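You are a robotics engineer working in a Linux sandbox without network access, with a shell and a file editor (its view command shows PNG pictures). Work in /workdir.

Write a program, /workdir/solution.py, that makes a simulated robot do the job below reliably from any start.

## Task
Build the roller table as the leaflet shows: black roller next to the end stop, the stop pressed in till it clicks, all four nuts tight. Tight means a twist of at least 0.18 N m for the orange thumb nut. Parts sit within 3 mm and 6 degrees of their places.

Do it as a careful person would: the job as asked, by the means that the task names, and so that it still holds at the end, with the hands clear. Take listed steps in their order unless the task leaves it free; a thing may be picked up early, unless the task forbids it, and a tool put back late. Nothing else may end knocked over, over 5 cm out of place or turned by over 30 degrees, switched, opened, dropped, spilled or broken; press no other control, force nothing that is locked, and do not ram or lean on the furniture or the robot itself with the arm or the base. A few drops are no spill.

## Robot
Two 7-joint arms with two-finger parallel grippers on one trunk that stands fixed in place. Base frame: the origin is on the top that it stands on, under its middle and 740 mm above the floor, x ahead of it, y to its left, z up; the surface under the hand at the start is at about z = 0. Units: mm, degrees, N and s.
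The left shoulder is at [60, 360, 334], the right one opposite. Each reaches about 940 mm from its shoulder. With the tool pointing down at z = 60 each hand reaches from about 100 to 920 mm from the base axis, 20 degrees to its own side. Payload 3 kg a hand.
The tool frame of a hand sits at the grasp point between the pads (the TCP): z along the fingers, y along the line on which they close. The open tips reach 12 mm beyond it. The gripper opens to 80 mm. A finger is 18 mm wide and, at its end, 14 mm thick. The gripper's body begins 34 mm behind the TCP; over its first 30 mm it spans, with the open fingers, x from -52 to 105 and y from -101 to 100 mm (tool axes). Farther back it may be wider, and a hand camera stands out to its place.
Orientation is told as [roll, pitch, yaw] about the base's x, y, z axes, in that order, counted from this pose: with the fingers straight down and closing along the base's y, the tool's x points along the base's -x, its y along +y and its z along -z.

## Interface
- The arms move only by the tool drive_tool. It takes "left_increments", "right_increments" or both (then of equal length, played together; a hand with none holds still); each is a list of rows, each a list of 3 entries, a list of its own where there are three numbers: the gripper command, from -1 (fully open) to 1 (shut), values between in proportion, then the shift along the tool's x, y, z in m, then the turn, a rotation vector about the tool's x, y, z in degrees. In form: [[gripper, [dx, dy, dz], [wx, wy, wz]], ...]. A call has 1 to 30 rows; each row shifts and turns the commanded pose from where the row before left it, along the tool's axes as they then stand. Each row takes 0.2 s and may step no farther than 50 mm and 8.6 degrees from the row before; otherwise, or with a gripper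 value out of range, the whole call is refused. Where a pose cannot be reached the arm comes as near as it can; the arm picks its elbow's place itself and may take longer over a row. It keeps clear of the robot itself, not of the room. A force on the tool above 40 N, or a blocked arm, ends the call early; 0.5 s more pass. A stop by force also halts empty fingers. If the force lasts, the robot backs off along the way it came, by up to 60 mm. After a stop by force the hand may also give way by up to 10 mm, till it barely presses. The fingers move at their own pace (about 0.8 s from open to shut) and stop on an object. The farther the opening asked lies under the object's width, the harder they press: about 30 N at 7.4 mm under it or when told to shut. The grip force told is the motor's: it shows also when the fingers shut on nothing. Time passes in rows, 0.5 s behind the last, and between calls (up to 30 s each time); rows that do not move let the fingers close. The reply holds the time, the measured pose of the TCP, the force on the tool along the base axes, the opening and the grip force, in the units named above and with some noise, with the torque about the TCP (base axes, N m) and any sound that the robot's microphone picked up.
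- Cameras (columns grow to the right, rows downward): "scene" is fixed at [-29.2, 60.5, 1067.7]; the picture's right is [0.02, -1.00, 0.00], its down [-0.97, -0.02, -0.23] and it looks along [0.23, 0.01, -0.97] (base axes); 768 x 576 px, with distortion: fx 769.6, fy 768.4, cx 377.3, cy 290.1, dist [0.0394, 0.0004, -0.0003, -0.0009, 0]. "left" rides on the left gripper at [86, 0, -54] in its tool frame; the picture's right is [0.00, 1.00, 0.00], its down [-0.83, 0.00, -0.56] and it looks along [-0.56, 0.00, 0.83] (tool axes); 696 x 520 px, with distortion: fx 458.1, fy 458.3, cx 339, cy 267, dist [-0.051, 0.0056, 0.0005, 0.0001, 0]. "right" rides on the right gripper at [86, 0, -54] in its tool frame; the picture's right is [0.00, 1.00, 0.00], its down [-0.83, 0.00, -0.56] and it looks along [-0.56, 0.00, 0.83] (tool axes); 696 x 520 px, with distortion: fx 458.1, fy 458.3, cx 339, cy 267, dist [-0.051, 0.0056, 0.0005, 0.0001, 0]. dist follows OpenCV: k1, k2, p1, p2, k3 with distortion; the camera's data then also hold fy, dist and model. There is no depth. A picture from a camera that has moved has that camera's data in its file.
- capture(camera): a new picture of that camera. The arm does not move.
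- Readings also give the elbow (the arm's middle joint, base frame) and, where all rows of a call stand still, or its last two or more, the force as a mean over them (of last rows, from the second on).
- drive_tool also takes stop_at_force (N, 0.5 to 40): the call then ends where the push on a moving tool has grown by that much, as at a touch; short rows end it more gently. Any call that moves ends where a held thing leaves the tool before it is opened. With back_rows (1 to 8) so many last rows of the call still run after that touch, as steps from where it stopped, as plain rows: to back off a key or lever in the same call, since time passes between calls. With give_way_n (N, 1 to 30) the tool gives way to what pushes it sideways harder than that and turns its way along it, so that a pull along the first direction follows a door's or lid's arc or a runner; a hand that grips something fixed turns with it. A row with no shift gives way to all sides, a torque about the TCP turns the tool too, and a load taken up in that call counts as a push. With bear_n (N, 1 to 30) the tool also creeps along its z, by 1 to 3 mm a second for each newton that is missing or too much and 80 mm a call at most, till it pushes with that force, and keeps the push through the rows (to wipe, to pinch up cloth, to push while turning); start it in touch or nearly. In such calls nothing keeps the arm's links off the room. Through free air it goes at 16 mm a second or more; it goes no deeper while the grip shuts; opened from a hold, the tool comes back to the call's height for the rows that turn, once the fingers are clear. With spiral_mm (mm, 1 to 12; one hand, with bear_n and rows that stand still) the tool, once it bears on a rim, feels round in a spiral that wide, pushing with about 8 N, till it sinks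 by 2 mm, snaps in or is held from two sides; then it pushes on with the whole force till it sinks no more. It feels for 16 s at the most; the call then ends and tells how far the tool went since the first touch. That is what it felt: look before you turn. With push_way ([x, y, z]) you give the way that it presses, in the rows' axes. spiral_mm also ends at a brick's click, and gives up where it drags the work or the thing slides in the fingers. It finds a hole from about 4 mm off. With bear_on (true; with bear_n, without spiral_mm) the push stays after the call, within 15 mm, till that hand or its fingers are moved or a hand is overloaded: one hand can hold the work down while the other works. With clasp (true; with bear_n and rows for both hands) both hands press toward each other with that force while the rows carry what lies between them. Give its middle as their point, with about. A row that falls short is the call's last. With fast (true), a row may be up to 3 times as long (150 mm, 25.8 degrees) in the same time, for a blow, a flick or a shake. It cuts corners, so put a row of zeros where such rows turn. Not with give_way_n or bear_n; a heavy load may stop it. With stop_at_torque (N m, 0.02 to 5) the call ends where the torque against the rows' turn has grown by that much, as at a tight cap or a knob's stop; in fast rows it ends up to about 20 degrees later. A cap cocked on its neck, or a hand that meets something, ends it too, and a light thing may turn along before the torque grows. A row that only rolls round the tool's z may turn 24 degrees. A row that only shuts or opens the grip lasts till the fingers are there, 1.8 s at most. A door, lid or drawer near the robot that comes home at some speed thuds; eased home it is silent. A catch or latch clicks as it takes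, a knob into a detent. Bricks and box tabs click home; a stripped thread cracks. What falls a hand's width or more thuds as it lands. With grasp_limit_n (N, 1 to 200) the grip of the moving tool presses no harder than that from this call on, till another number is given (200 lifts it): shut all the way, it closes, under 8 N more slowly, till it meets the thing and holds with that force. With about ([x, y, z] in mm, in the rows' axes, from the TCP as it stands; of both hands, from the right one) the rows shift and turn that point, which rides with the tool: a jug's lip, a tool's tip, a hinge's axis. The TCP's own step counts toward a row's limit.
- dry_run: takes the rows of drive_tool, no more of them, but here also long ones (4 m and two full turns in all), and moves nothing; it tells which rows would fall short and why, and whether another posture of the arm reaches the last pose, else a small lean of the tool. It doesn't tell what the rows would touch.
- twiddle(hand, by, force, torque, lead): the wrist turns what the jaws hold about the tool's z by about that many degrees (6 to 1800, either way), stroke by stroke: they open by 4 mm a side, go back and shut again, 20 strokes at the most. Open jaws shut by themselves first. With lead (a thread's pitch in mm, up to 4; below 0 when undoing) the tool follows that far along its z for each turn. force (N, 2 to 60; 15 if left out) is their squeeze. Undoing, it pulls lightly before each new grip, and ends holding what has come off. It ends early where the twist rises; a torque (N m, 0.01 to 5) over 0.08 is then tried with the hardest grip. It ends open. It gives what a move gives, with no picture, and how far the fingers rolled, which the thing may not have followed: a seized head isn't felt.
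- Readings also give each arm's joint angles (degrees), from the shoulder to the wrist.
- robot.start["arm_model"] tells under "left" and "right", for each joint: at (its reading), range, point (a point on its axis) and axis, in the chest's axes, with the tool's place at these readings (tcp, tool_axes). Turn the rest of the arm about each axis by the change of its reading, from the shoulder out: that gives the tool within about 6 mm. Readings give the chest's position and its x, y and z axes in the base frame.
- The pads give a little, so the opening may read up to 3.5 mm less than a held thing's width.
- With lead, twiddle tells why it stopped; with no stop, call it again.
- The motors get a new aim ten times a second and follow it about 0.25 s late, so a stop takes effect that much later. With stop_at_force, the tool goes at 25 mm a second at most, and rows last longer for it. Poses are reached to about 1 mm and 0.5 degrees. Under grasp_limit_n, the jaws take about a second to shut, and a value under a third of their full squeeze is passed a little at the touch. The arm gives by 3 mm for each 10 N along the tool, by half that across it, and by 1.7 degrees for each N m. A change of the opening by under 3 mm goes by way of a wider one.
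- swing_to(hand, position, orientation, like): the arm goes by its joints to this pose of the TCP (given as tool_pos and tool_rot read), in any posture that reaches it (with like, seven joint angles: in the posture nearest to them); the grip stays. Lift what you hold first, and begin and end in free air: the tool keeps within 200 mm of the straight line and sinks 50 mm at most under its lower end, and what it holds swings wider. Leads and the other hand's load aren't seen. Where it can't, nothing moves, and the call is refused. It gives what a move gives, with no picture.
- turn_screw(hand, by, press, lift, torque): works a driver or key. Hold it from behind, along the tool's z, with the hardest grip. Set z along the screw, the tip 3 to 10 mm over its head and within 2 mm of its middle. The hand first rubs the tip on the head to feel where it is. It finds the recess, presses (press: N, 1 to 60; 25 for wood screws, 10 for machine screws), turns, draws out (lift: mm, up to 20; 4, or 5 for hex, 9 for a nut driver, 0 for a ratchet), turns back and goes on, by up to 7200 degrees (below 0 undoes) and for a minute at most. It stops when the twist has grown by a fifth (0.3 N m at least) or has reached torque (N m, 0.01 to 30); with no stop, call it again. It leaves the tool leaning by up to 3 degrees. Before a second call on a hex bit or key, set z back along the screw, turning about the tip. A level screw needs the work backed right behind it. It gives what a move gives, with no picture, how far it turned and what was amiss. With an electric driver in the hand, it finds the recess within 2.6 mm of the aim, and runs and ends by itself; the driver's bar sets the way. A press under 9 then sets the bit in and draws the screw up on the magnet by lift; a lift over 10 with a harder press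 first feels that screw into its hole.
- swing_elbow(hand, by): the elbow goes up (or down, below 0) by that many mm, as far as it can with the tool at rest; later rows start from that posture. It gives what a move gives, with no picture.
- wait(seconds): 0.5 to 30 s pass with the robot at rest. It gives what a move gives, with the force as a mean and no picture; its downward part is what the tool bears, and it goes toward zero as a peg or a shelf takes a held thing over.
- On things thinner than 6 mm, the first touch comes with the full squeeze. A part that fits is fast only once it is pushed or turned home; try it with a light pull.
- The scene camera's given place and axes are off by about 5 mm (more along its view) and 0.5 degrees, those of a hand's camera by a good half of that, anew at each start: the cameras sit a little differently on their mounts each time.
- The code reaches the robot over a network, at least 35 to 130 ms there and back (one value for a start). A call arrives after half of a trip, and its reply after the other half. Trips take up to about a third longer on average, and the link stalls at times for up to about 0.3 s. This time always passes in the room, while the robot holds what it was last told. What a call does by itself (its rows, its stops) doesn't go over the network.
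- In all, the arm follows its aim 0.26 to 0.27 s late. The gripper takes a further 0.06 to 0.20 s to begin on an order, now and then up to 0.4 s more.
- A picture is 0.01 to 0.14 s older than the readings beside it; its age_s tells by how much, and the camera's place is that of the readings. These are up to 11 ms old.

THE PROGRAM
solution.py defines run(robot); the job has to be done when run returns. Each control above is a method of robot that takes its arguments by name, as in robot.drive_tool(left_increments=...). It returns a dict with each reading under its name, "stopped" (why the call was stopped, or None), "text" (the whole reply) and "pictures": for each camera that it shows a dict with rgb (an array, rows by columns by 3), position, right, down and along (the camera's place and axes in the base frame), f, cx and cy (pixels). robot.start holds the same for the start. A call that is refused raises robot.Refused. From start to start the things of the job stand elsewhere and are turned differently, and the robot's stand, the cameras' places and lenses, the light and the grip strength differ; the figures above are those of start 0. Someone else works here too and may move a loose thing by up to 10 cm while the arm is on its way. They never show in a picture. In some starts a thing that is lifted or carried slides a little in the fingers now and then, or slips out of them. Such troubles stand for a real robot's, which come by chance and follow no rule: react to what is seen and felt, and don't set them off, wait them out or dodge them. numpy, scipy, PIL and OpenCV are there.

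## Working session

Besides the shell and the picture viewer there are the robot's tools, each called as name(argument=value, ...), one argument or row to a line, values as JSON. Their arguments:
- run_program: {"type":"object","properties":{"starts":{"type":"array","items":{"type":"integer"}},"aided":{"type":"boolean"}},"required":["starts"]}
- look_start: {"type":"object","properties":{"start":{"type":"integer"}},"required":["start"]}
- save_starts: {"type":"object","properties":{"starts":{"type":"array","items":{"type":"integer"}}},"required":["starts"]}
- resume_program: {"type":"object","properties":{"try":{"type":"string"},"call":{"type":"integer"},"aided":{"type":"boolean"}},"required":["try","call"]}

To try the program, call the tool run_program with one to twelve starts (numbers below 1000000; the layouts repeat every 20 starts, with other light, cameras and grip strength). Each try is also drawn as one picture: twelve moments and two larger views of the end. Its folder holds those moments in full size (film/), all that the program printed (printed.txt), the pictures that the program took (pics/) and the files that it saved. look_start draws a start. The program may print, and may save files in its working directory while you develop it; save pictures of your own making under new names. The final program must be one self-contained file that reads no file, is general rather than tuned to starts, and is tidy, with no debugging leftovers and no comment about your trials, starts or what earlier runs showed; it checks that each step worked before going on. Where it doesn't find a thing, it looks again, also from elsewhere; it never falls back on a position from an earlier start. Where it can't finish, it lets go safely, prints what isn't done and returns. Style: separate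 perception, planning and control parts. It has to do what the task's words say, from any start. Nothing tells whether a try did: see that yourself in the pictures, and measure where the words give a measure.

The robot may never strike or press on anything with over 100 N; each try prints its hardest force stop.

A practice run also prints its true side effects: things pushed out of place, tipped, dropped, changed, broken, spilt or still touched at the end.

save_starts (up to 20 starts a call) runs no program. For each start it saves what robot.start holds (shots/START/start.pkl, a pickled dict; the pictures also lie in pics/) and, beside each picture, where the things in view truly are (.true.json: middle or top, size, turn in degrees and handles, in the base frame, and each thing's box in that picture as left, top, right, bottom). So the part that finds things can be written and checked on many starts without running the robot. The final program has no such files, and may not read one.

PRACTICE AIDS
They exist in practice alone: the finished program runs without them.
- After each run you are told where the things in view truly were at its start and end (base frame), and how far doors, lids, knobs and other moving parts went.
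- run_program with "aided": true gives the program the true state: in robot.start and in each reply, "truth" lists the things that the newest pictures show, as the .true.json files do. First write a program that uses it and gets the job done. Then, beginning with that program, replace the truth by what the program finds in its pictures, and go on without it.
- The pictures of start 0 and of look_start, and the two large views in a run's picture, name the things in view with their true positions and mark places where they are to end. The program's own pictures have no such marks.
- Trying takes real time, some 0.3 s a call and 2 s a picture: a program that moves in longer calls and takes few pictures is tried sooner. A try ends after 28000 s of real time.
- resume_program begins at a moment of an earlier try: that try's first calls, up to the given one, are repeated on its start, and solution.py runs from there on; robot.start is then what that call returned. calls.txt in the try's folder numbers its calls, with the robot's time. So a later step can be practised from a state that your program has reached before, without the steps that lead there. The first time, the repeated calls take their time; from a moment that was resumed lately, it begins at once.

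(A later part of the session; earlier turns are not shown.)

View /workdir/pics/m8.png

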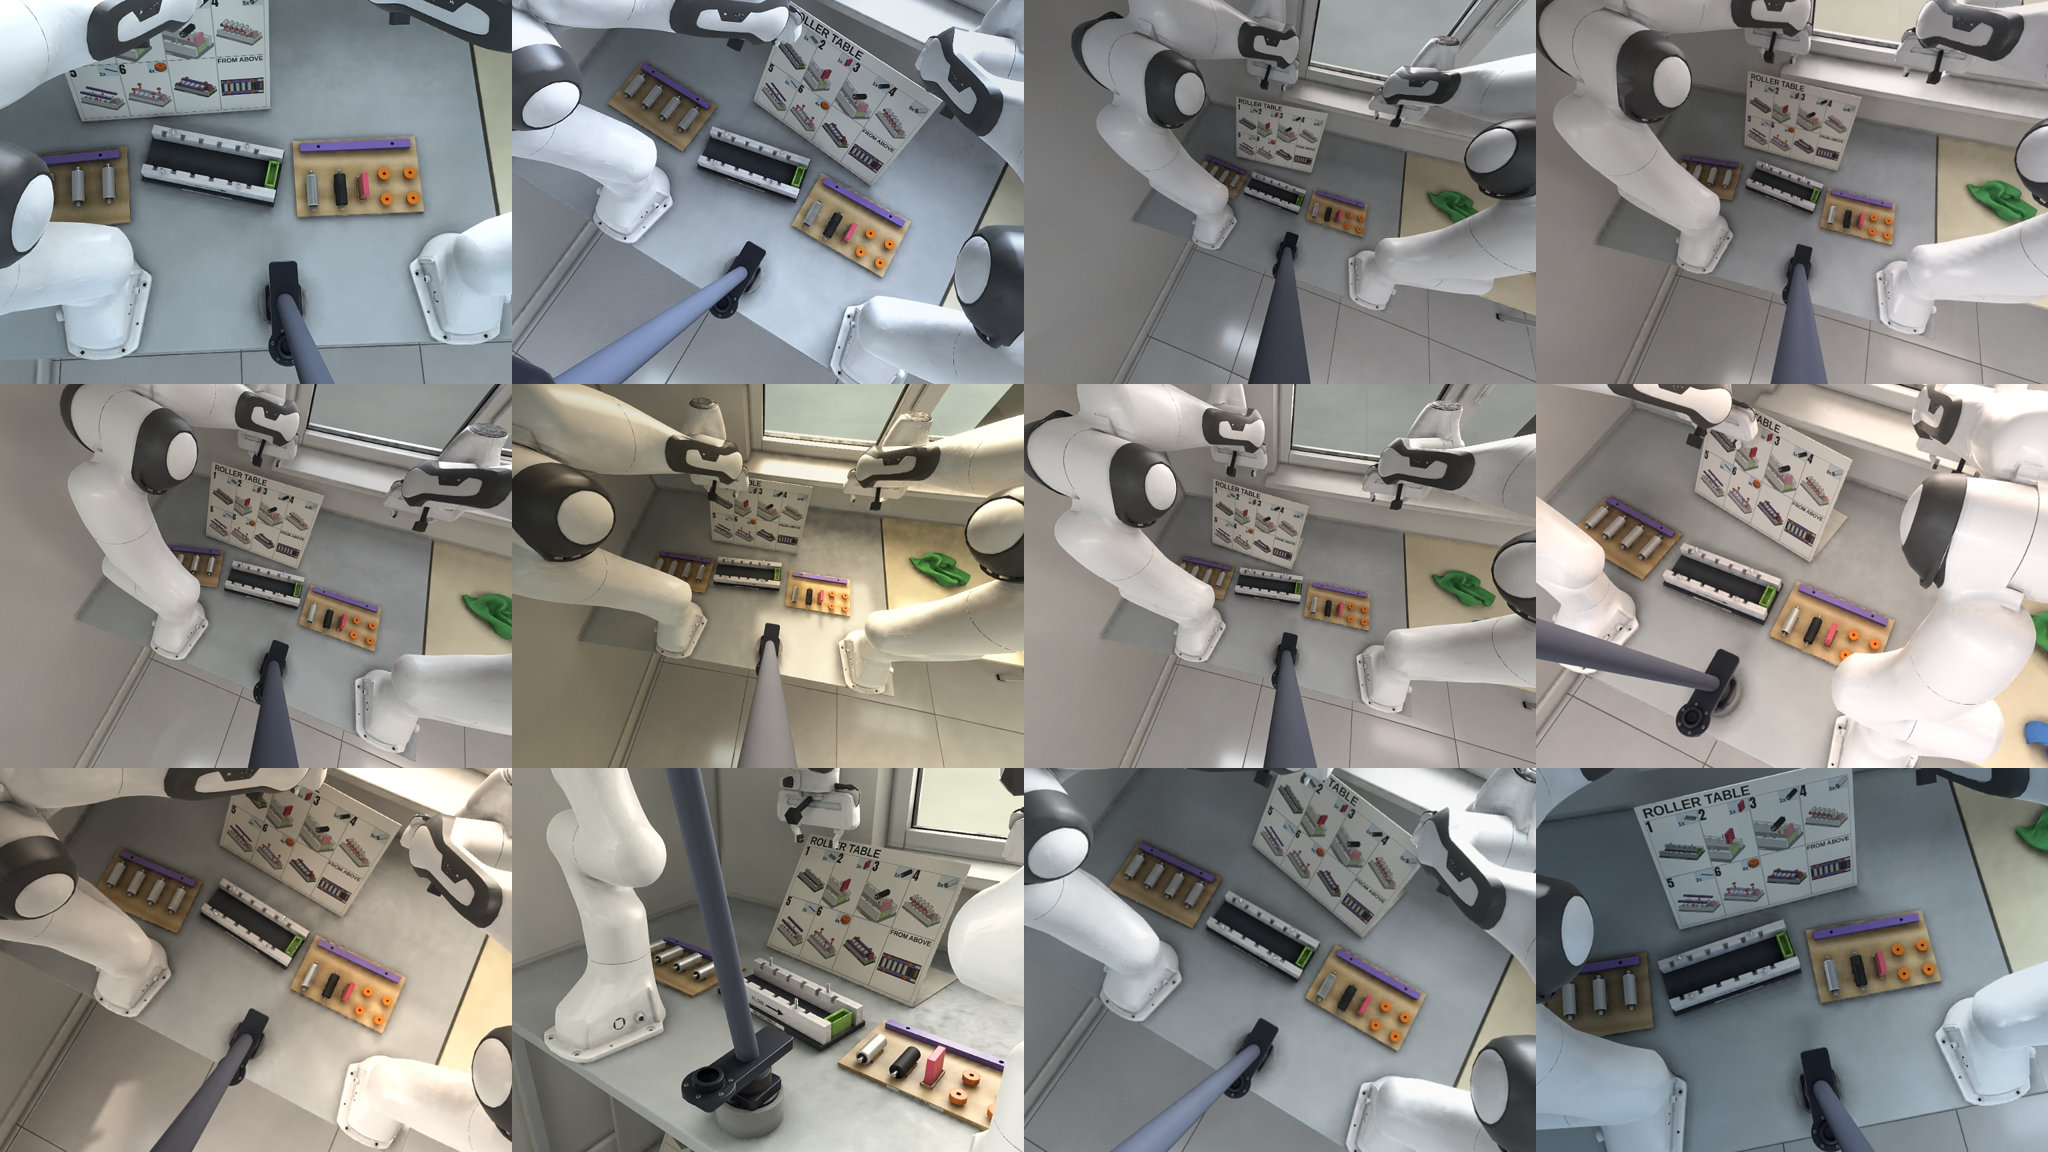

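```bash
cd /workdir; cat > solution.py <<'EOF'
import numpy as np, pickle, os, json
from scipy.spatial.transform import Rotation as Rot
R0=np.diag([-1.,1,-1])
def rpy(r,p,y): return Rot.from_euler('xyz',[r,p,y],degrees=True).as_matrix()@R0
class B:
    def __init__(s,robot): s.r=robot; s.last=robot.start; s.g={'left':-1,'right':-1}
    def pose(s,h): return np.array(s.last[h+'_tool_pos']), rpy(*s.last[h+'_tool_rot'])
    def go(s,h,p,R,step=40,**kw):
        p0,Ra=s.pose(h); p=np.array(p,float)
        rv=Rot.from_matrix(Ra.T@R).as_rotvec()
        n=int(max(1,np.ceil(np.linalg.norm(p-p0)/step),np.ceil(np.degrees(np.linalg.norm(rv))/8)))
        rows=[]
        for i in range(n):
            Ri=Ra@Rot.from_rotvec(rv*i/n).as_matrix()
            rows.append([s.g[h],(Ri.T@(p-p0)/n/1000).tolist(),np.degrees(rv/n).tolist()])
        s.last=s.r.drive_tool(**{h+'_increments':rows},**kw)
        print('go',h,p,'->',s.last[h+'_tool_pos'],s.last[h+'_tool_rot'],s.last['stopped'],s.last[h+'_joint angles'],list(s.last['pictures']))
def run(robot):
    print(os.getcwd(),os.listdir('.'))
    print(dir(robot))
    print(robot.start.get('truth'))
    b=B(robot)
    b.go('left',[420,250,340],rpy(0,0,0))
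    print(b.last['text'])
    r=robot.capture(camera='left'); print(r['text'], list(r))
    b.go('left',[330,330,260],rpy(0,-15,0)); robot.capture(camera='left')
    b.go('left',[330,170,260],rpy(0,-15,0)); robot.capture(camera='left')
    b.go('left',[300,126,250],rpy(0,20,0)); robot.capture(camera='left')
    b.go('left',[300,126,150],rpy(0,0,0)); robot.capture(camera='left')
    b.go('left',[300,60,110],rpy(0,0,0)); robot.capture(camera='left')
    b.go('left',[240,60,110],rpy(0,0,0)); robot.capture(camera='left')
    b.go('left',[240,200,110],rpy(0,0,0)); robot.capture(camera='left')
    b.go('left',[280,440,150],rpy(0,0,0)); robot.capture(camera='left')
    b.go('left',[270,440,70],rpy(0,0,0)); robot.capture(camera='left')
    b.go('left',[270,440,200],rpy(0,0,0))
    b.go('right',[260,-180,150],rpy(0,0,0)); robot.capture(camera='right')
    b.go('right',[230,-140,90],rpy(0,0,0)); robot.capture(camera='right')
    b.go('right',[210,-260,60],rpy(0,0,0)); robot.capture(camera='right')
    b.go('right',[230,-200,120],rpy(0,0,0))
    b.go('right',[230,-185,110],rpy(0,0,80)); robot.capture(camera='right')
    b.go('right',[297,0,130],rpy(0,0,80)); robot.capture(camera='right')
    b.go('right',[297,-20,100],rpy(0,0,90)); robot.capture(camera='right')
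    robot.capture(camera='scene')
EOF
```

```text
(no output)
```

run_program(
  starts=[0],
  aided=true,
)

```text
start 0: the program ran to its end; ended at 31 s after 35 calls; force stops 0; side effects: none; picture: runs/002_start0/film.png
truly, at the start (base frame, mm): roller table frame middle [297.0, 126.0, 36.0], turned -90.0 degrees; silver roller middle [271.0, 537.0, 21.0], turned -90.0 degrees; silver roller middle [270.0, 473.0, 21.0], turned -90.0 degrees; silver roller middle [270.0, 409.0, 21.0], turned -90.0 degrees; silver roller middle [270.0, 345.0, 21.0], turned -90.0 degrees; silver roller middle [232.0, -79.0, 21.0], turned -90.0 degrees; black brake roller middle [232.0, -139.0, 21.0], turned -90.0 degrees; purple guide rail middle [336.0, 441.0, 14.0], turned -90.0 degrees; purple guide rail middle [330.0, -180.0, 14.0], turned -90.0 degrees; orange thumb nut middle [206.0, -234.0, 16.0], turned -90.0 degrees; orange thumb nut middle [206.0, -289.0, 16.0], turned -90.0 degrees; orange thumb nut middle [262.0, -234.0, 16.0], turned -90.0 degrees; orange thumb nut middle [262.0, -289.0, 16.0], turned -90.0 degrees; pink end stop middle [234.0, -185.0, 33.0], turned -90.0 degrees; leaflet middle [513.0, 252.0, 133.0], turned -93.0 degrees; right parts board of the roller table middle [264.0, -179.0, 8.0], turned -90.0 degrees
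truly, at the end (base frame, mm): roller table frame middle [297.0, 126.0, 36.0], turned -90.0 degrees; silver roller middle [271.0, 537.0, 21.0], turned -90.0 degrees; silver roller middle [270.0, 473.0, 21.0], turned -90.0 degrees; silver roller middle [270.0, 409.0, 21.0], turned -90.0 degrees; silver roller middle [270.0, 345.0, 21.0], turned -90.0 degrees; silver roller middle [232.0, -79.0, 21.0], turned -90.0 degrees; black brake roller middle [232.0, -139.0, 21.0], turned -90.0 degrees; purple guide rail middle [336.0, 441.0, 14.0], turned -90.0 degrees; purple guide rail middle [330.0, -180.0, 14.0], turned -90.0 degrees; orange thumb nut middle [206.0, -234.0, 16.0], turned -90.0 degrees; orange thumb nut middle [206.0, -289.0, 16.0], turned -90.0 degrees; orange thumb nut middle [262.0, -289.0, 16.0], turned -90.0 degrees; pink end stop middle [234.0, -185.0, 33.0], turned -90.0 degrees; right parts board of the roller table middle [264.0, -179.0, 8.0], turned -90.0 degrees; leaflet middle [513.0, 252.0, 133.0], turned -93.0 degrees; left parts board of the roller table middle [270.0, 441.0, 8.0], turned -90.0 degrees
ce: [0.3, -0.3, 0.1]
right_ft_torque: [-0.02, -0.01, -0.01]
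right_finger_gap: 80.2
right_grip_force: 0.1
right_joint angles: [6.2, -13.3, 6.5, 142.4, 1.9, 50.8, 11.3]
right_elbow: [66.5, -349.7, 661.1]
left joints allow a turn about the tool's z of: [280.0, -160.0]
chest position: [-0.1, -0.1, 334.2]
chest axes: [[1.0, 0.0, 0.0], [0.0, 1.0, 0.0], [0.0, 0.0, 1.0]]
taken ['stopped', 'text', 'taken', 'truth', 'pictures']
go left [330. 330. 260.] -> [334.9, 325.7, 263.6] [0.3, -14.3, -0.2] None [-43.8, -93.1, 57.6, 173.8, 66.7, 85.1, -38.6] []
go left [330. 170. 260.] -> [330.2, 170.1, 260.8] [-0.3, -15.0, 0.0] None [-22.7, -84.2, 65.5, 164.9, 67.6, 75.8, -9.4] []
go left [300. 126. 250.] -> [300.1, 125.2, 250.5] [0.2, 20.1, 0.2] None [-38.1, -62.1, 67.6, 146.7, 54.1, 98.0, -6.6] []
go left [300. 126. 150.] -> [299.3, 126.3, 149.4] [-0.4, 0.2, 0.1] None [-26.7, -72.4, 84.0, 160.7, 78.8, 75.6, -6.9] []
go left [300.  60. 110.] -> [301.4, 58.6, 110.4] [0.3, -0.2, 0.2] None [-33.3, -47.7, 96.2, 152.3, 71.4, 50.5, 3.8] []
go left [240.  60. 110.] -> [239.8, 60.2, 109.7] [0.0, -0.3, -0.3] None [-18.0, -48.0, 92.6, 158.6, 74.0, 50.2, 9.9] []
go left [240. 200. 110.] -> [239.9, 173.9, 110.0] [-0.3, 0.3, 0.1] None [-11.0, -64.8, 87.6, 173.8, 85.0, 65.5, -4.1] []
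go left [280. 440. 150.] -> [241.8, 176.7, 109.8] [-0.2, 0.3, 0.1] None [-11.7, -78.3, 91.5, 173.8, 90.4, 78.5, -5.3] []
go left [270. 440.  70.] -> [242.4, 178.5, 109.7] [0.3, 0.3, 0.1] None [-12.0, -78.3, 91.5, 173.6, 89.9, 78.5, -5.4] []
go left [270. 440. 200.] -> [242.9, 179.6, 110.3] [0.3, 0.3, 0.1] None [-12.1, -79.0, 91.6, 173.8, 90.1, 79.2, -5.6] []
go right [ 260. -180.  150.] -> [260.0, -179.4, 149.3] [-0.1, -0.2, -0.1] None [-7.3, -53.3, 70.2, 173.8, 66.0, 55.5, -0.1] []
go right [ 230. -140.   90.] -> [230.2, -139.9, 91.1] [-0.1, 0.0, -0.1] None [-12.9, -43.6, 90.5, 169.9, 79.9, 44.4, 1.7] []
go right [ 210. -260.   60.] -> [225.3, -171.9, 81.9] [0.0, 0.1, 0.1] None [-11.4, -55.3, 94.3, 173.8, 90.0, 55.1, -3.9] []
go right [ 230. -200.  120.] -> [226.2, -172.8, 82.7] [0.0, 0.2, 0.1] None [-11.5, -56.4, 94.2, 173.8, 90.0, 56.3, -4.1] []
go right [ 230. -185.  110.] -> [227.3, -172.8, 84.9] [0.0, 0.2, 8.2] None [-11.2, -59.4, 94.1, 173.8, 90.4, 59.4, -12.1] []
go right [297.   0. 130.] -> [261.1, -90.8, 106.8] [0.1, 0.4, 42.2] None [-21.6, -60.0, 92.6, 160.0, 81.0, 61.4, -40.6] []
go right [297. -20. 100.] -> [296.8, -19.5, 99.1] [0.0, 0.2, 89.9] None [2.9, 10.5, 48.1, 152.6, -21.7, 21.9, -19.1] []
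```

```bash
cd /workdir; ls runs/002_start0 runs/002_start0/pics; head -c 5000 runs/002_start0/printed.txt | cut -c1-1500; cat runs/002_start0/calls.txt | cut -c1-200 | head -20
```

```text
runs/002_start0:
calls.txt
film
film.png
pics
printed.txt
solution.py

runs/002_start0/pics:
000_left.json
000_left.png
000_right.json
000_right.png
000_scene.json
000_scene.png
002_left.json
002_left.png
005_left.json
005_left.png
007_left.json
007_left.png
009_left.json
009_left.png
012_left.json
012_left.png
014_left.json
014_left.png
016_left.json
016_left.png
018_left.json
018_left.png
021_left.json
021_left.png
023_left.json
023_left.png
026_right.json
026_right.png
029_right.json
029_right.png
031_right.json
031_right.png
034_right.json
034_right.png
036_right.json
036_right.png
039_right.json
039_right.png
040_scene.json
040_scene.png
/workdir/runs/002_start0 ['.link', 'solution.py', 'printed.txt', 'pics']
['Refused', '__class__', '__delattr__', '__dict__', '__dir__', '__doc__', '__eq__', '__firstlineno__', '__format__', '__ge__', '__getattr__', '__getattribute__', '__getstate__', '__gt__', '__hash__', '__init__', '__init_subclass__', '__le__', '__lt__', '__module__', '__ne__', '__new__', '__reduce__', '__reduce_ex__', '__repr__', '__setattr__', '__sizeof__', '__static_attributes__', '__str__', '__subclasshook__', '__weakref__', '_answer', '_n', 'start']
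[{'name': 'roller table frame', 'centre': [297.0, 126.0, 36.0], 'size': [290.0, 125.0, 71.0], 'yaw': -90.0, 'tilt': 0, 'foot_top_z': [0.0, 71.0]}, {'name': 'silver roller', 'centre': [271.0, 537.0, 21.0], 'size': [25.0, 87.0, 25.0], 'yaw': -90.0, 'tilt': 0, 'foot_top_z': [9.0, 34.0]}, {'name': 'silver roller', 'centre': [270.0, 473.0, 21.0], 'size': [25.0, 87.0, 25.0], 'yaw': -90.0, 'tilt': 0, 'foot_top_z': [9.0, 34.0]}, {'name': 'silver roller', 'centre': [270.0, 409.0, 21.0], 'size': [25.0, 87.0, 25.0], 'yaw': -90.0, 'tilt': 0, 'foot_top_z': [9.0, 34.0]}, {'name': 'silver roller', 'centre': [270.0, 345.0, 21.0], 'size': [25.0, 87.0, 25.0], 'yaw': -90.0, 'tilt': 0, 'foot_top_z': [9.0, 34.0]}, {'name': 'silver roller', 'centre': [232.0, -79.0, 21.0], 'size': [25.0, 87.0, 25.0], 'yaw': -90.0, 'tilt': 0, 'foot_top_z': [9.0, 34.0]}, {'name': 'black brake roller', 'centre': [232.0, -139.0, 21.0], 'size': [25.0, 87.0, 25.0], 'yaw': -90.0, 'tilt': 0, 'foot_top_z': [9.0, 34.0]}, {'name': 'purple guide rail', 'centre': [336.0, 441.0, 14.0], 'size': [240.0, 18.0, 12.0], 'yaw': -90.0, 'tilt': 0, 'foot_top_z': [8.0, 20.0]}, {'name': 'purple guide rail', 'centre': [330.0, -180.0, 14.0], 'size': [240.0, 18.0, 12.0], 'yaw': -90.0, 'tilt': 0, 'foot_top_z': [8.0, 20.0]}, {'name': 'orange thumb nut', 'centre': [206.0, -234.0, 16.0], 'size': [26.0, 26.0, 15.0], 'yaw': -90.0, 'tilt': 0, 'foot_top_z': [8.0, 23.0]}, {'name': 'orange thumb nut', 'centre': [206.0, -289.0, 16.0], 'size': [26.0, 26.0
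go left [420. 250. 340.] -> [420.3, 251.5, 340.4] [0.0, 0.0, 0.0] None [9.4, -31.1, 6.7, 147.7, 3.9, 63.2, 13.4] []
clock: 2.6
left_tool_pos: [420.3, 251.5, 340.4]
left_tool_rot: [0.0, 0.0, 0.0]
left_ft_force: [0.5, 0.5, -0.4]
left_ft_torque: [0.0, -0.03, 0.03]
left_finger_gap: 80.0
left_grip_force: 0.1
left_joint angles: [9.4, -31.1, 6.7, 147.7, 3.9, 63.2, 13.4]
left_elbow: [-30.7, 365.9, 647.4]
right_tool_pos: [494.7, -261.6, 274.4]
right_tool_rot: [0.0, 0.0, 0.0]
right_ft_force: [0.3, -0.3, 0.1]
right_ft_torque: [-0.02, -0.01, -0.01]
right_finger_gap: 80.2
right_grip_force: 0.1
right_joint angles: [6.2, -13.3, 6.5, 142.4, 1.9, 50.8, 11.3]
right_elbow: [66.5, -349.7, 661.1]
left joints allow a turn about the tool's z of: [280.0, -160.0]
chest position: [-0.1, -0.1, 334.2]
chest axes: [[1.0, 0.0, 0.0], [0.0, 1.0, 0.0], [0.0, 0.0, 1.0]]
taken ['stopped', 'text', 'taken', 'truth', 'pictures']
go left [330. 330. 260.] -> [334.9, 325.7, 263.6] [0.3, -14.3, -0.2] None [-43.8, -93.1, 57.6, 173.8, 66.7, 85.1, -38.6] []
go left [330. 170. 260.] -> [330.2, 170.1, 260.8] [-0.3, -15.0, 0.0] None [-22.7, -84.2, 65.5, 164.9, 67.6, 75.8, -9.4] []
go left [300. 126. 250.] -> [300.1, 125.2, 250.5] [0.2, 20.1, 0.2] None [-38.1, -62.1, 67.6, 146.7, 54.1, 98.0, -6.6] []
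go left [300. 126. 150.] -> [299.3, 126.3, 149.4] [-0.4, 0.2, 0.1] None [-26.7, -72.4, 84.0, 160.7, 78.8, 75.6, -6.9] []
go left [300.  60. 110.] -> [301.4, 58.6, 110.4] [0.3, -0.2, 0.2] None [-33.3, -47.7, 96.2, 152.3, 71.4, 50.5, 3.8] []
go left [240.  60. 110.] -> [239.8, 60.2, 109.7] [0.0, -0.3, -0.3] None [-18.0, -48.0, 92.6, 158.6, 74.0, 50.2, 9.9] []
go left [240. 200. 110.] -> [239.9, 173.9, 110.0] [-0.3, 0.3, 0.1] None [-11.0, -64.8, 87.6, 173.8, 85.0, 65.5, -4.1] []
go left [280. 440. 150.] -> [241.8, 176.7, 109.8] [-0.2, 0.3, 0.1] None [-11.7, -78.3, 91.5, 173.8, 90.4, 78.5, -5.3] []
go left [270. 440.  70.] -> [242.4, 178.5, 109.7] [0.3, 0.3, 0.1] None [-12.0, -78.3, 91.5, 173.6, 89.9, 78.5, -5.4] []
go left [270. 440. 200.] -> [242.9, 179.6, 110.3] [0.3, 0.3, 0.1] None [-12.1, -79.0, 91.6, 173.8, 90.1, 79.2, -5.6] []
go right [ 260. -180.  150.] -> [260.0, -179.4, 149.3] [-0.1, -0
1 2.6 s drive_tool
2 2.6 s capture
3 5.8 s drive_tool
4 5.8 s capture
5 8.0 s drive_tool
6 8.1 s capture
7 9.7 s drive_tool
8 9.8 s capture
9 11.0 s drive_tool
10 11.1 s capture
11 12.7 s drive_tool
12 12.8 s capture
13 13.8 s drive_tool
14 13.9 s capture
15 15.6 s drive_tool
16 15.7 s capture
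17 16.8 s drive_tool
18 16.9 s capture
19 17.7 s drive_tool
20 17.8 s capture
```

View /workdir/runs/002_start0/film.png

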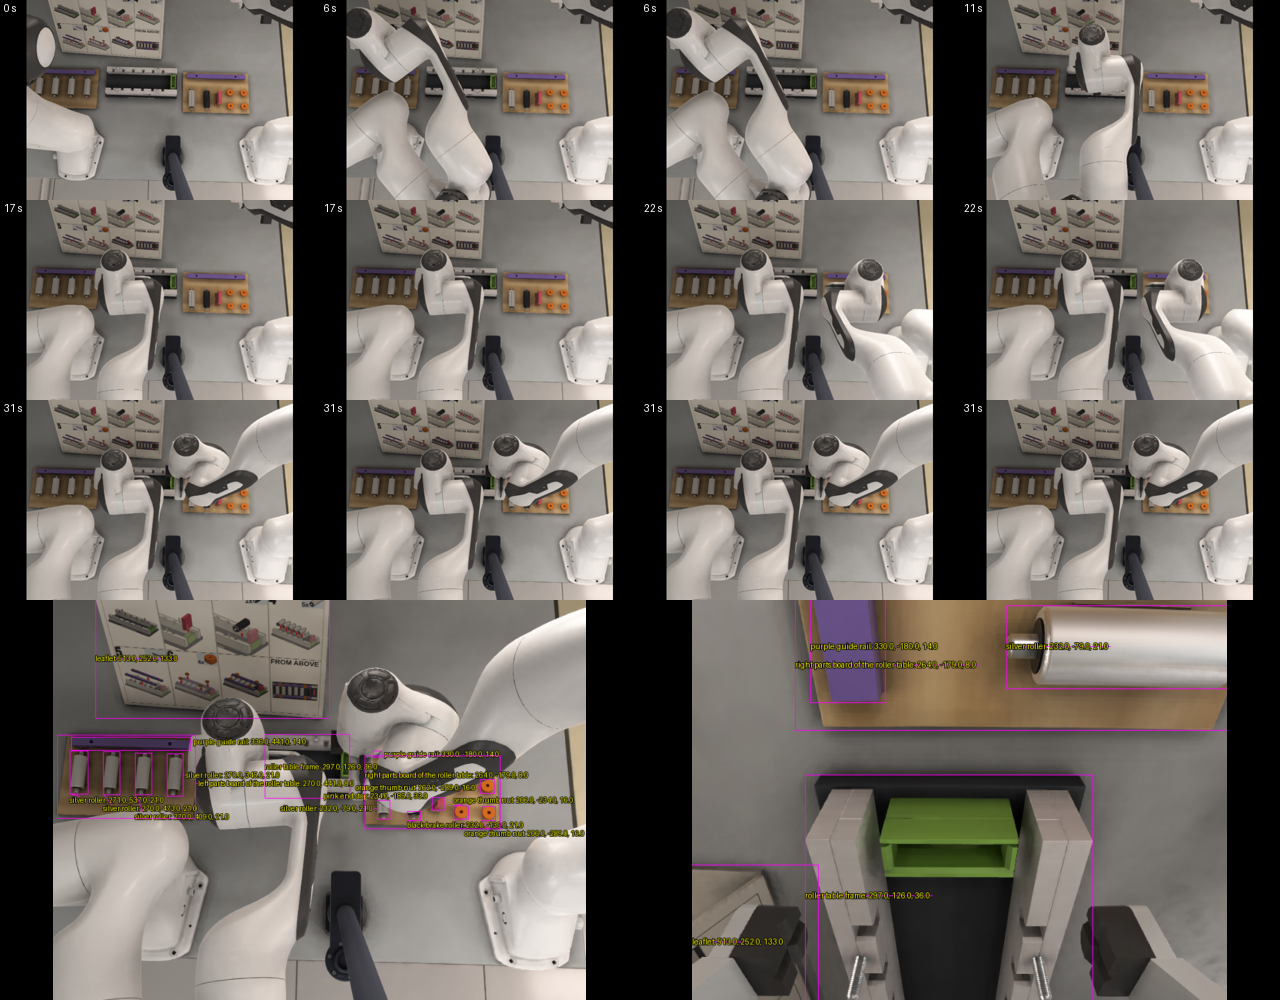

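```bash
cd /workdir; cat > mont.py <<'EOF'
import sys
from PIL import Image, ImageDraw
out=sys.argv[1]; cols=int(sys.argv[2]); rot=sys.argv[3]=='r'; fs=sys.argv[4:]
ims=[Image.open(f).convert('RGB') for f in fs]
w=max(i.width for i in ims);h=max(i.height for i in ims)
W=Image.new('RGB',(w*cols,h*((len(ims)+cols-1)//cols)))
for k,(i,f) in enumerate(zip(ims,fs)):
    if rot: i=i.rotate(180)
    ImageDraw.Draw(i).text((4,4),'/'.join(f.split('/')[-3::2]),fill=(255,255,0))
    W.paste(i,((k%cols)*w,(k//cols)*h))
W.save(out)
EOF
P=runs/002_start0/pics; python3 mont.py pics/a.png 2 r $P/002_left.png $P/005_left.png $P/007_left.png $P/009_left.png;  python3 mont.py pics/b.png 2 r $P/012_left.png $P/014_left.png $P/016_left.png $P/018_left.png; python3 mont.py pics/c.png 2 r $P/026_right.png $P/029_right.png $P/031_right.png $P/036_right.png
```

```text
(no output)
```

View /workdir/pics/a.png

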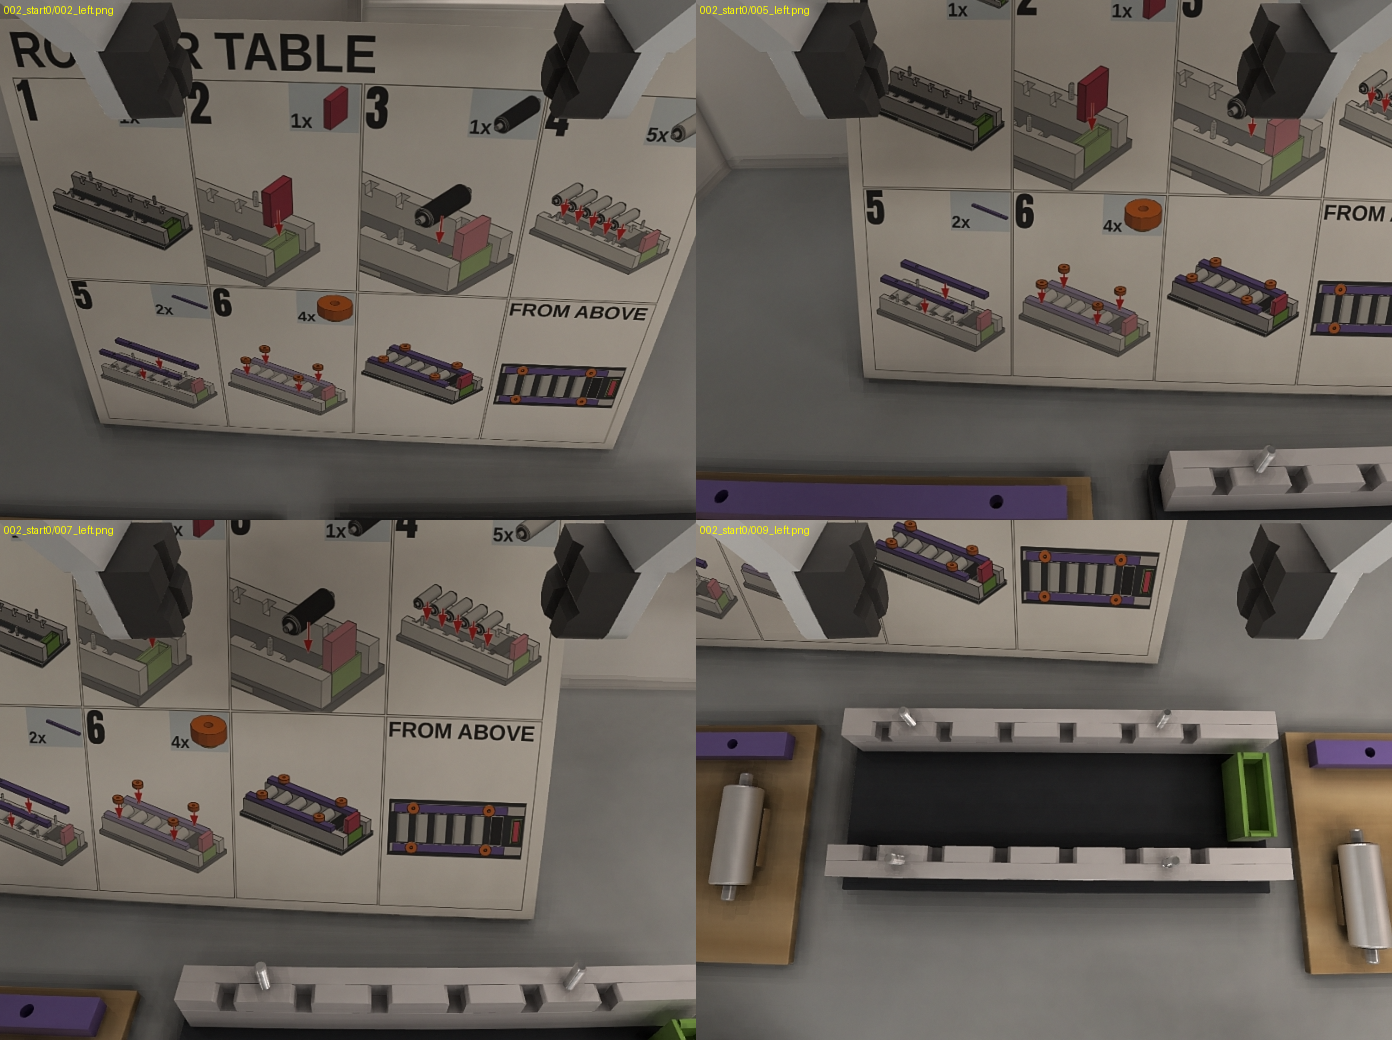

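View /workdir/pics/b.png

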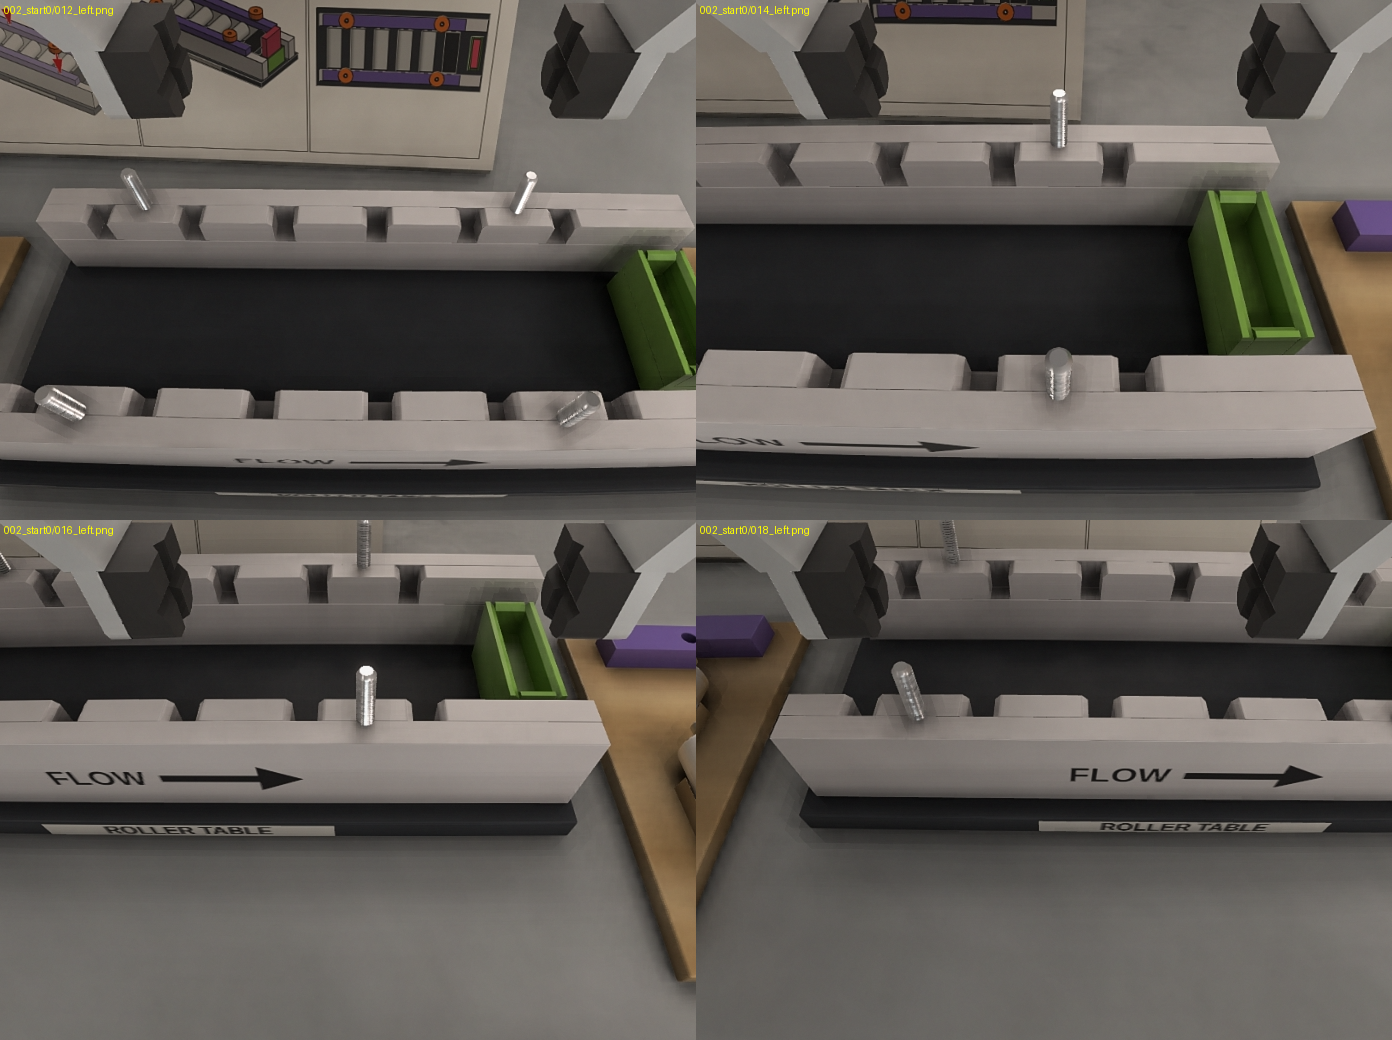

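View /workdir/pics/c.png

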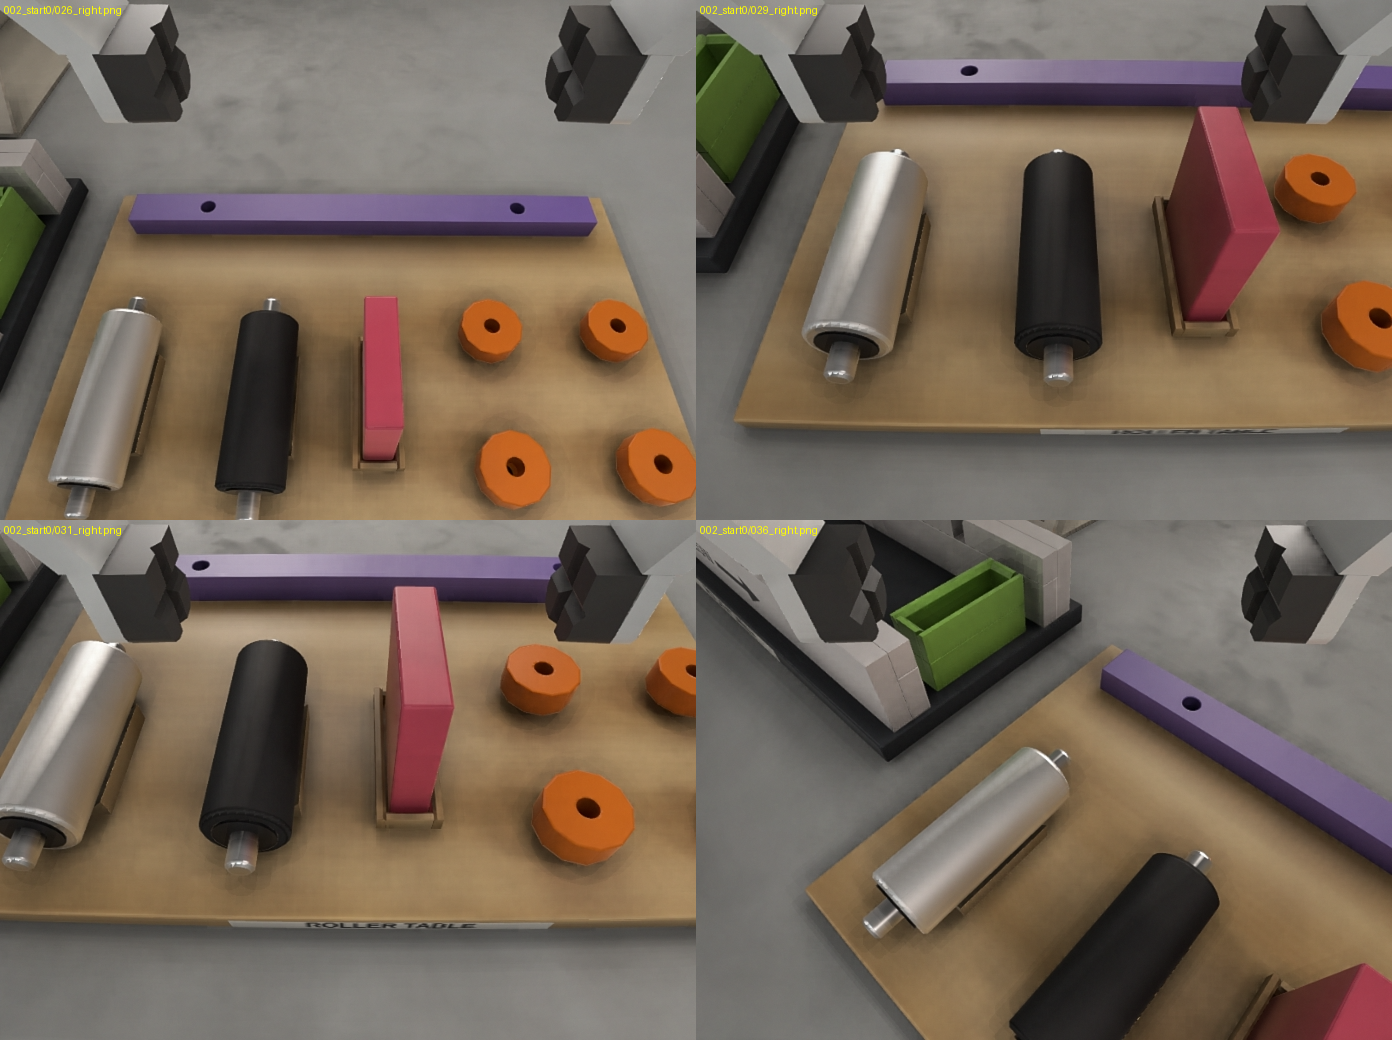

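```bash
cd /workdir; cat > kin.py <<'EOF'
import numpy as np, pickle
from scipy.spatial.transform import Rotation as Rot
from scipy.optimize import least_squares
R0=np.diag([-1.,1,-1])
def rpy(r,p,y): return Rot.from_euler('xyz',[r,p,y],degrees=True).as_matrix()@R0
def rot(a,t):
    K=np.array([[0,-a[2],a[1]],[a[2],0,-a[0]],[-a[1],a[0],0]]); return np.eye(3)+np.sin(t)*K+(1-np.cos(t))*K@K
class Kin:
    def __init__(s,start,h):
        m=start['arm_model'][h]; c=np.array(start['chest position'])
        s.at=np.array(m['at']); s.rng=np.array(m['range']); s.pt=np.array(m['point'])+c
        s.ax=np.array(m['axis']); s.ax/=np.linalg.norm(s.ax,axis=1)[:,None]
        s.tcp=np.array(m['tcp'])+c; s.R=np.array(m['tool_axes']).T
    def fk(s,q):
        R=np.eye(3); t=np.zeros(3); P=[];A=[]
        for i in range(7):
            P.append(R@s.pt[i]+t);A.append(R@s.ax[i])
            Ri=rot(s.ax[i],np.radians(q[i]-s.at[i])); t=t+R@(s.pt[i]-Ri@s.pt[i]); R=R@Ri
        return R@s.tcp+t,R@s.R,np.array(P),np.array(A)
    def ik(s,p,R,q,fix=None,it=60):
        q=np.array(q,float)
        for k in range(it):
            pp,RR,P,A=s.fk(q)
            e=np.r_[(p-pp)/300,Rot.from_matrix(R@RR.T).as_rotvec()]
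            if np.linalg.norm(e)<1e-4: return q
            J=np.vstack([np.cross(A,pp-P).T/300,A.T])
            if fix is not None: J[:,fix]=0
            d=J.T@np.linalg.solve(J@J.T+1e-4*np.eye(6),e)
            d*=min(1,0.4/np.abs(d).max())
            q=np.clip(q+np.degrees(d),s.rng[:,0],s.rng[:,1])
        return None
if __name__=='__main__':
    st=pickle.load(open('shots/0/start.pkl','rb'))
    K={h:Kin(st,h) for h in ('left','right')}
    print(K['left'].fk([-11.0, -64.8, 87.6, 173.8, 85.0, 65.5, -4.1])[0],'vs 239.9, 173.9, 110.0')
    print(K['right'].fk([2.9, 10.5, 48.1, 152.6, -21.7, 21.9, -19.1])[0],'vs 296.8, -19.5, 99.1')
    rng=np.random.default_rng(0)
    for h,p,yaw in [('right',(205,-286,18),0),('right',(205,-286,100),0),('right',(261,-231,18),0),('right',(233,-182,50),0),('left',(260,345,25),0),('left',(260,345,110),0),('left',(260,537,25),0),('left',(215,230,80),0),('left',(320,450,15),90),('left',(320,450,100),90)]:
        sols=[]
        for t in range(150):
            q=K[h].ik(np.array(p,float),rpy(0,0,yaw),rng.uniform(K[h].rng[:,0],K[h].rng[:,1]),it=40)
            if q is not None:
                m=np.minimum(q-K[h].rng[:,0],K[h].rng[:,1]-q)
                sols.append((m.min(),q))
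        sols.sort(key=lambda x:-x[0])
        print(h,p,len(sols))
        for m,q in sols[:4]: print('   ',round(m),np.round(q),np.round(K[h].fk(q)[2][[3,4]]).tolist())
EOF
python3 kin.py
```

```text
[240.08054377 174.05760048 110.32953297] vs 239.9, 173.9, 110.0
[296.88126342 -19.33387444  99.36746749] vs 296.8, -19.5, 99.1
right (205, -286, 18) 11
    7 [  51.   17.   -7.  167.  149.    4. -104.] [[174.0, -234.0, 613.0], [227.0, -201.0, 225.0]]
    7 [  53.   17.   -8.  167.  147.    4. -102.] [[171.0, -231.0, 613.0], [223.0, -200.0, 225.0]]
    7 [ 57.  17. -10. 167. 145.   5. -97.] [[164.0, -227.0, 613.0], [216.0, -199.0, 225.0]]
    6 [ 63.  17. -14. 168. 141.   6. -91.] [[153.0, -219.0, 614.0], [206.0, -198.0, 225.0]]
right (205, -286, 100) 3
    3 [ 129.   12. -118.  171. -143.  -18. -204.] [[99.0, -292.0, 651.0], [285.0, -322.0, 307.0]]
    0 [ -34.   -6.   53.  168. -164.  -16. -177.] [[111.0, -315.0, 654.0], [293.0, -281.0, 307.0]]
    0 [ 127.   13. -117.  172. -140.  -19. -209.] [[96.0, -286.0, 650.0], [282.0, -329.0, 307.0]]
right (261, -231, 18) 56
    14 [  31.   21.  -10.  154. -143.   -6. -195.] [[230.0, -274.0, 600.0], [346.0, -254.0, 225.0]]
    9 [ 86.  20. -29. 165. 105.  10. -47.] [[112.0, -188.0, 607.0], [201.0, -167.0, 225.0]]
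    8 [ -27.   21.   34.  166. -105.   12.  111.] [[239.0, -398.0, 605.0], [292.0, -313.0, 225.0]]
    7 [-71. -27. 132. 167. 104.  20. -41.] [[56.0, -160.0, 592.0], [194.0, -174.0, 225.0]]
right (233, -182, 50) 34
    12 [  33.   17.   21.  152.  152.  -13. -100.] [[183.0, -245.0, 614.0], [248.0, -95.0, 257.0]]
    3 [145.  27. -71. 171.  90.  25. -14.] [[-30.0, -201.0, 605.0], [148.0, -161.0, 257.0]]
    3 [149.  33. -73. 171.  92.  31. -14.] [[-64.0, -194.0, 586.0], [148.0, -161.0, 257.0]]
    3 [-27. -42. 105. 171.  95.  40. -13.] [[-107.0, -187.0, 556.0], [147.0, -162.0, 257.0]]
left (260, 345, 25) 17
    8 [  30.   15.   -5.  166.  127.    2. -101.] [[204.0, 284.0, 617.0], [277.0, 259.0, 232.0]]
    7 [ -19.   15.    3.  165. -128.    1.  112.] [[216.0, 409.0, 617.0], [293.0, 427.0, 232.0]]
    7 [ -19.   15.    3.  165. -128.    1.  112.] [[216.0, 409.0, 617.0], [293.0, 426.0, 232.0]]
    6 [ -18.   16.    2.  165. -129.    1.  113.] [[217.0, 408.0, 617.0], [294.0, 426.0, 232.0]]
left (260, 345, 110) 11
    3 [  90.   25. -103.  168. -123.  -30.  113.] [[141.0, 240.0, 627.0], [294.0, 426.0, 317.0]]
    3 [  95.    6.  -98.  161. -161.  -20. -200.] [[139.0, 328.0, 650.0], [342.0, 376.0, 317.0]]
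    2 [ -81.   27.  102.  169.  121.  -31. -103.] [[159.0, 472.0, 624.0], [279.0, 259.0, 317.0]]
    2 [  90.   27. -102.  169. -121.  -31.  111.] [[141.0, 234.0, 624.0], [292.0, 427.0, 317.0]]
left (260, 537, 25) 61
    18 [ -26.   22.  -30.  156. -115.  -12.   60.] [[207.0, 479.0, 601.0], [216.0, 613.0, 232.0]]
    15 [ -20.   22.  -37.  159. -102.  -14.   47.] [[213.0, 469.0, 601.0], [200.0, 602.0, 232.0]]
    11 [ -36.   23.  -13.  148. -153.  -11.  106.] [[208.0, 490.0, 594.0], [284.0, 622.0, 232.0]]
    10 [  91.  -18. -154.  164.  -91.    8.   27.] [[98.0, 526.0, 613.0], [181.0, 577.0, 232.0]]
left (215, 230, 80) 13
    12 [  -6.    9.   57.  162.  150.  -15. -100.] [[160.0, 301.0, 640.0], [231.0, 143.0, 287.0]]
    10 [  82.    8.  -52.  162. -154.  -15. -175.] [[137.0, 274.0, 640.0], [303.0, 222.0, 287.0]]
    8 [   1.    8.   47.  161.  156.  -15. -109.] [[157.0, 297.0, 639.0], [243.0, 147.0, 287.0]]
    7 [156. -14. -99. 167. 128. -18. -73.] [[175.0, 323.0, 637.0], [189.0, 146.0, 287.0]]
left (320, 450, 15) 55
    22 [-28.  24.  22. 152. 122. -10. -40.] [[250.0, 424.0, 592.0], [376.0, 382.0, 222.0]]
    18 [-24.  25.  14. 147. 146. -11. -68.] [[256.0, 426.0, 587.0], [402.0, 417.0, 222.0]]
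    17 [-30.  23.  27. 157. 104. -10. -19.] [[244.0, 424.0, 596.0], [349.0, 367.0, 222.0]]
    14 [-40.  24.  36. 160.  90. -14.  -6.] [[237.0, 445.0, 595.0], [330.0, 362.0, 222.0]]
left (320, 450, 100) 28
    8 [-151.  -16.  123.  150. -146.  -25. -148.] [[208.0, 357.0, 625.0], [366.0, 525.0, 307.0]]
    6 [ 126.  -13. -139.  148.  158.  -24.  -84.] [[181.0, 435.0, 628.0], [407.0, 440.0, 307.0]]
    6 [  16.   13.  -41.  148. -158.  -24. -135.] [[202.0, 376.0, 628.0], [383.0, 512.0, 307.0]]
    5 [  15.   13.  -40.  148. -159.  -24. -134.] [[201.0, 377.0, 628.0], [384.0, 511.0, 307.0]]
```

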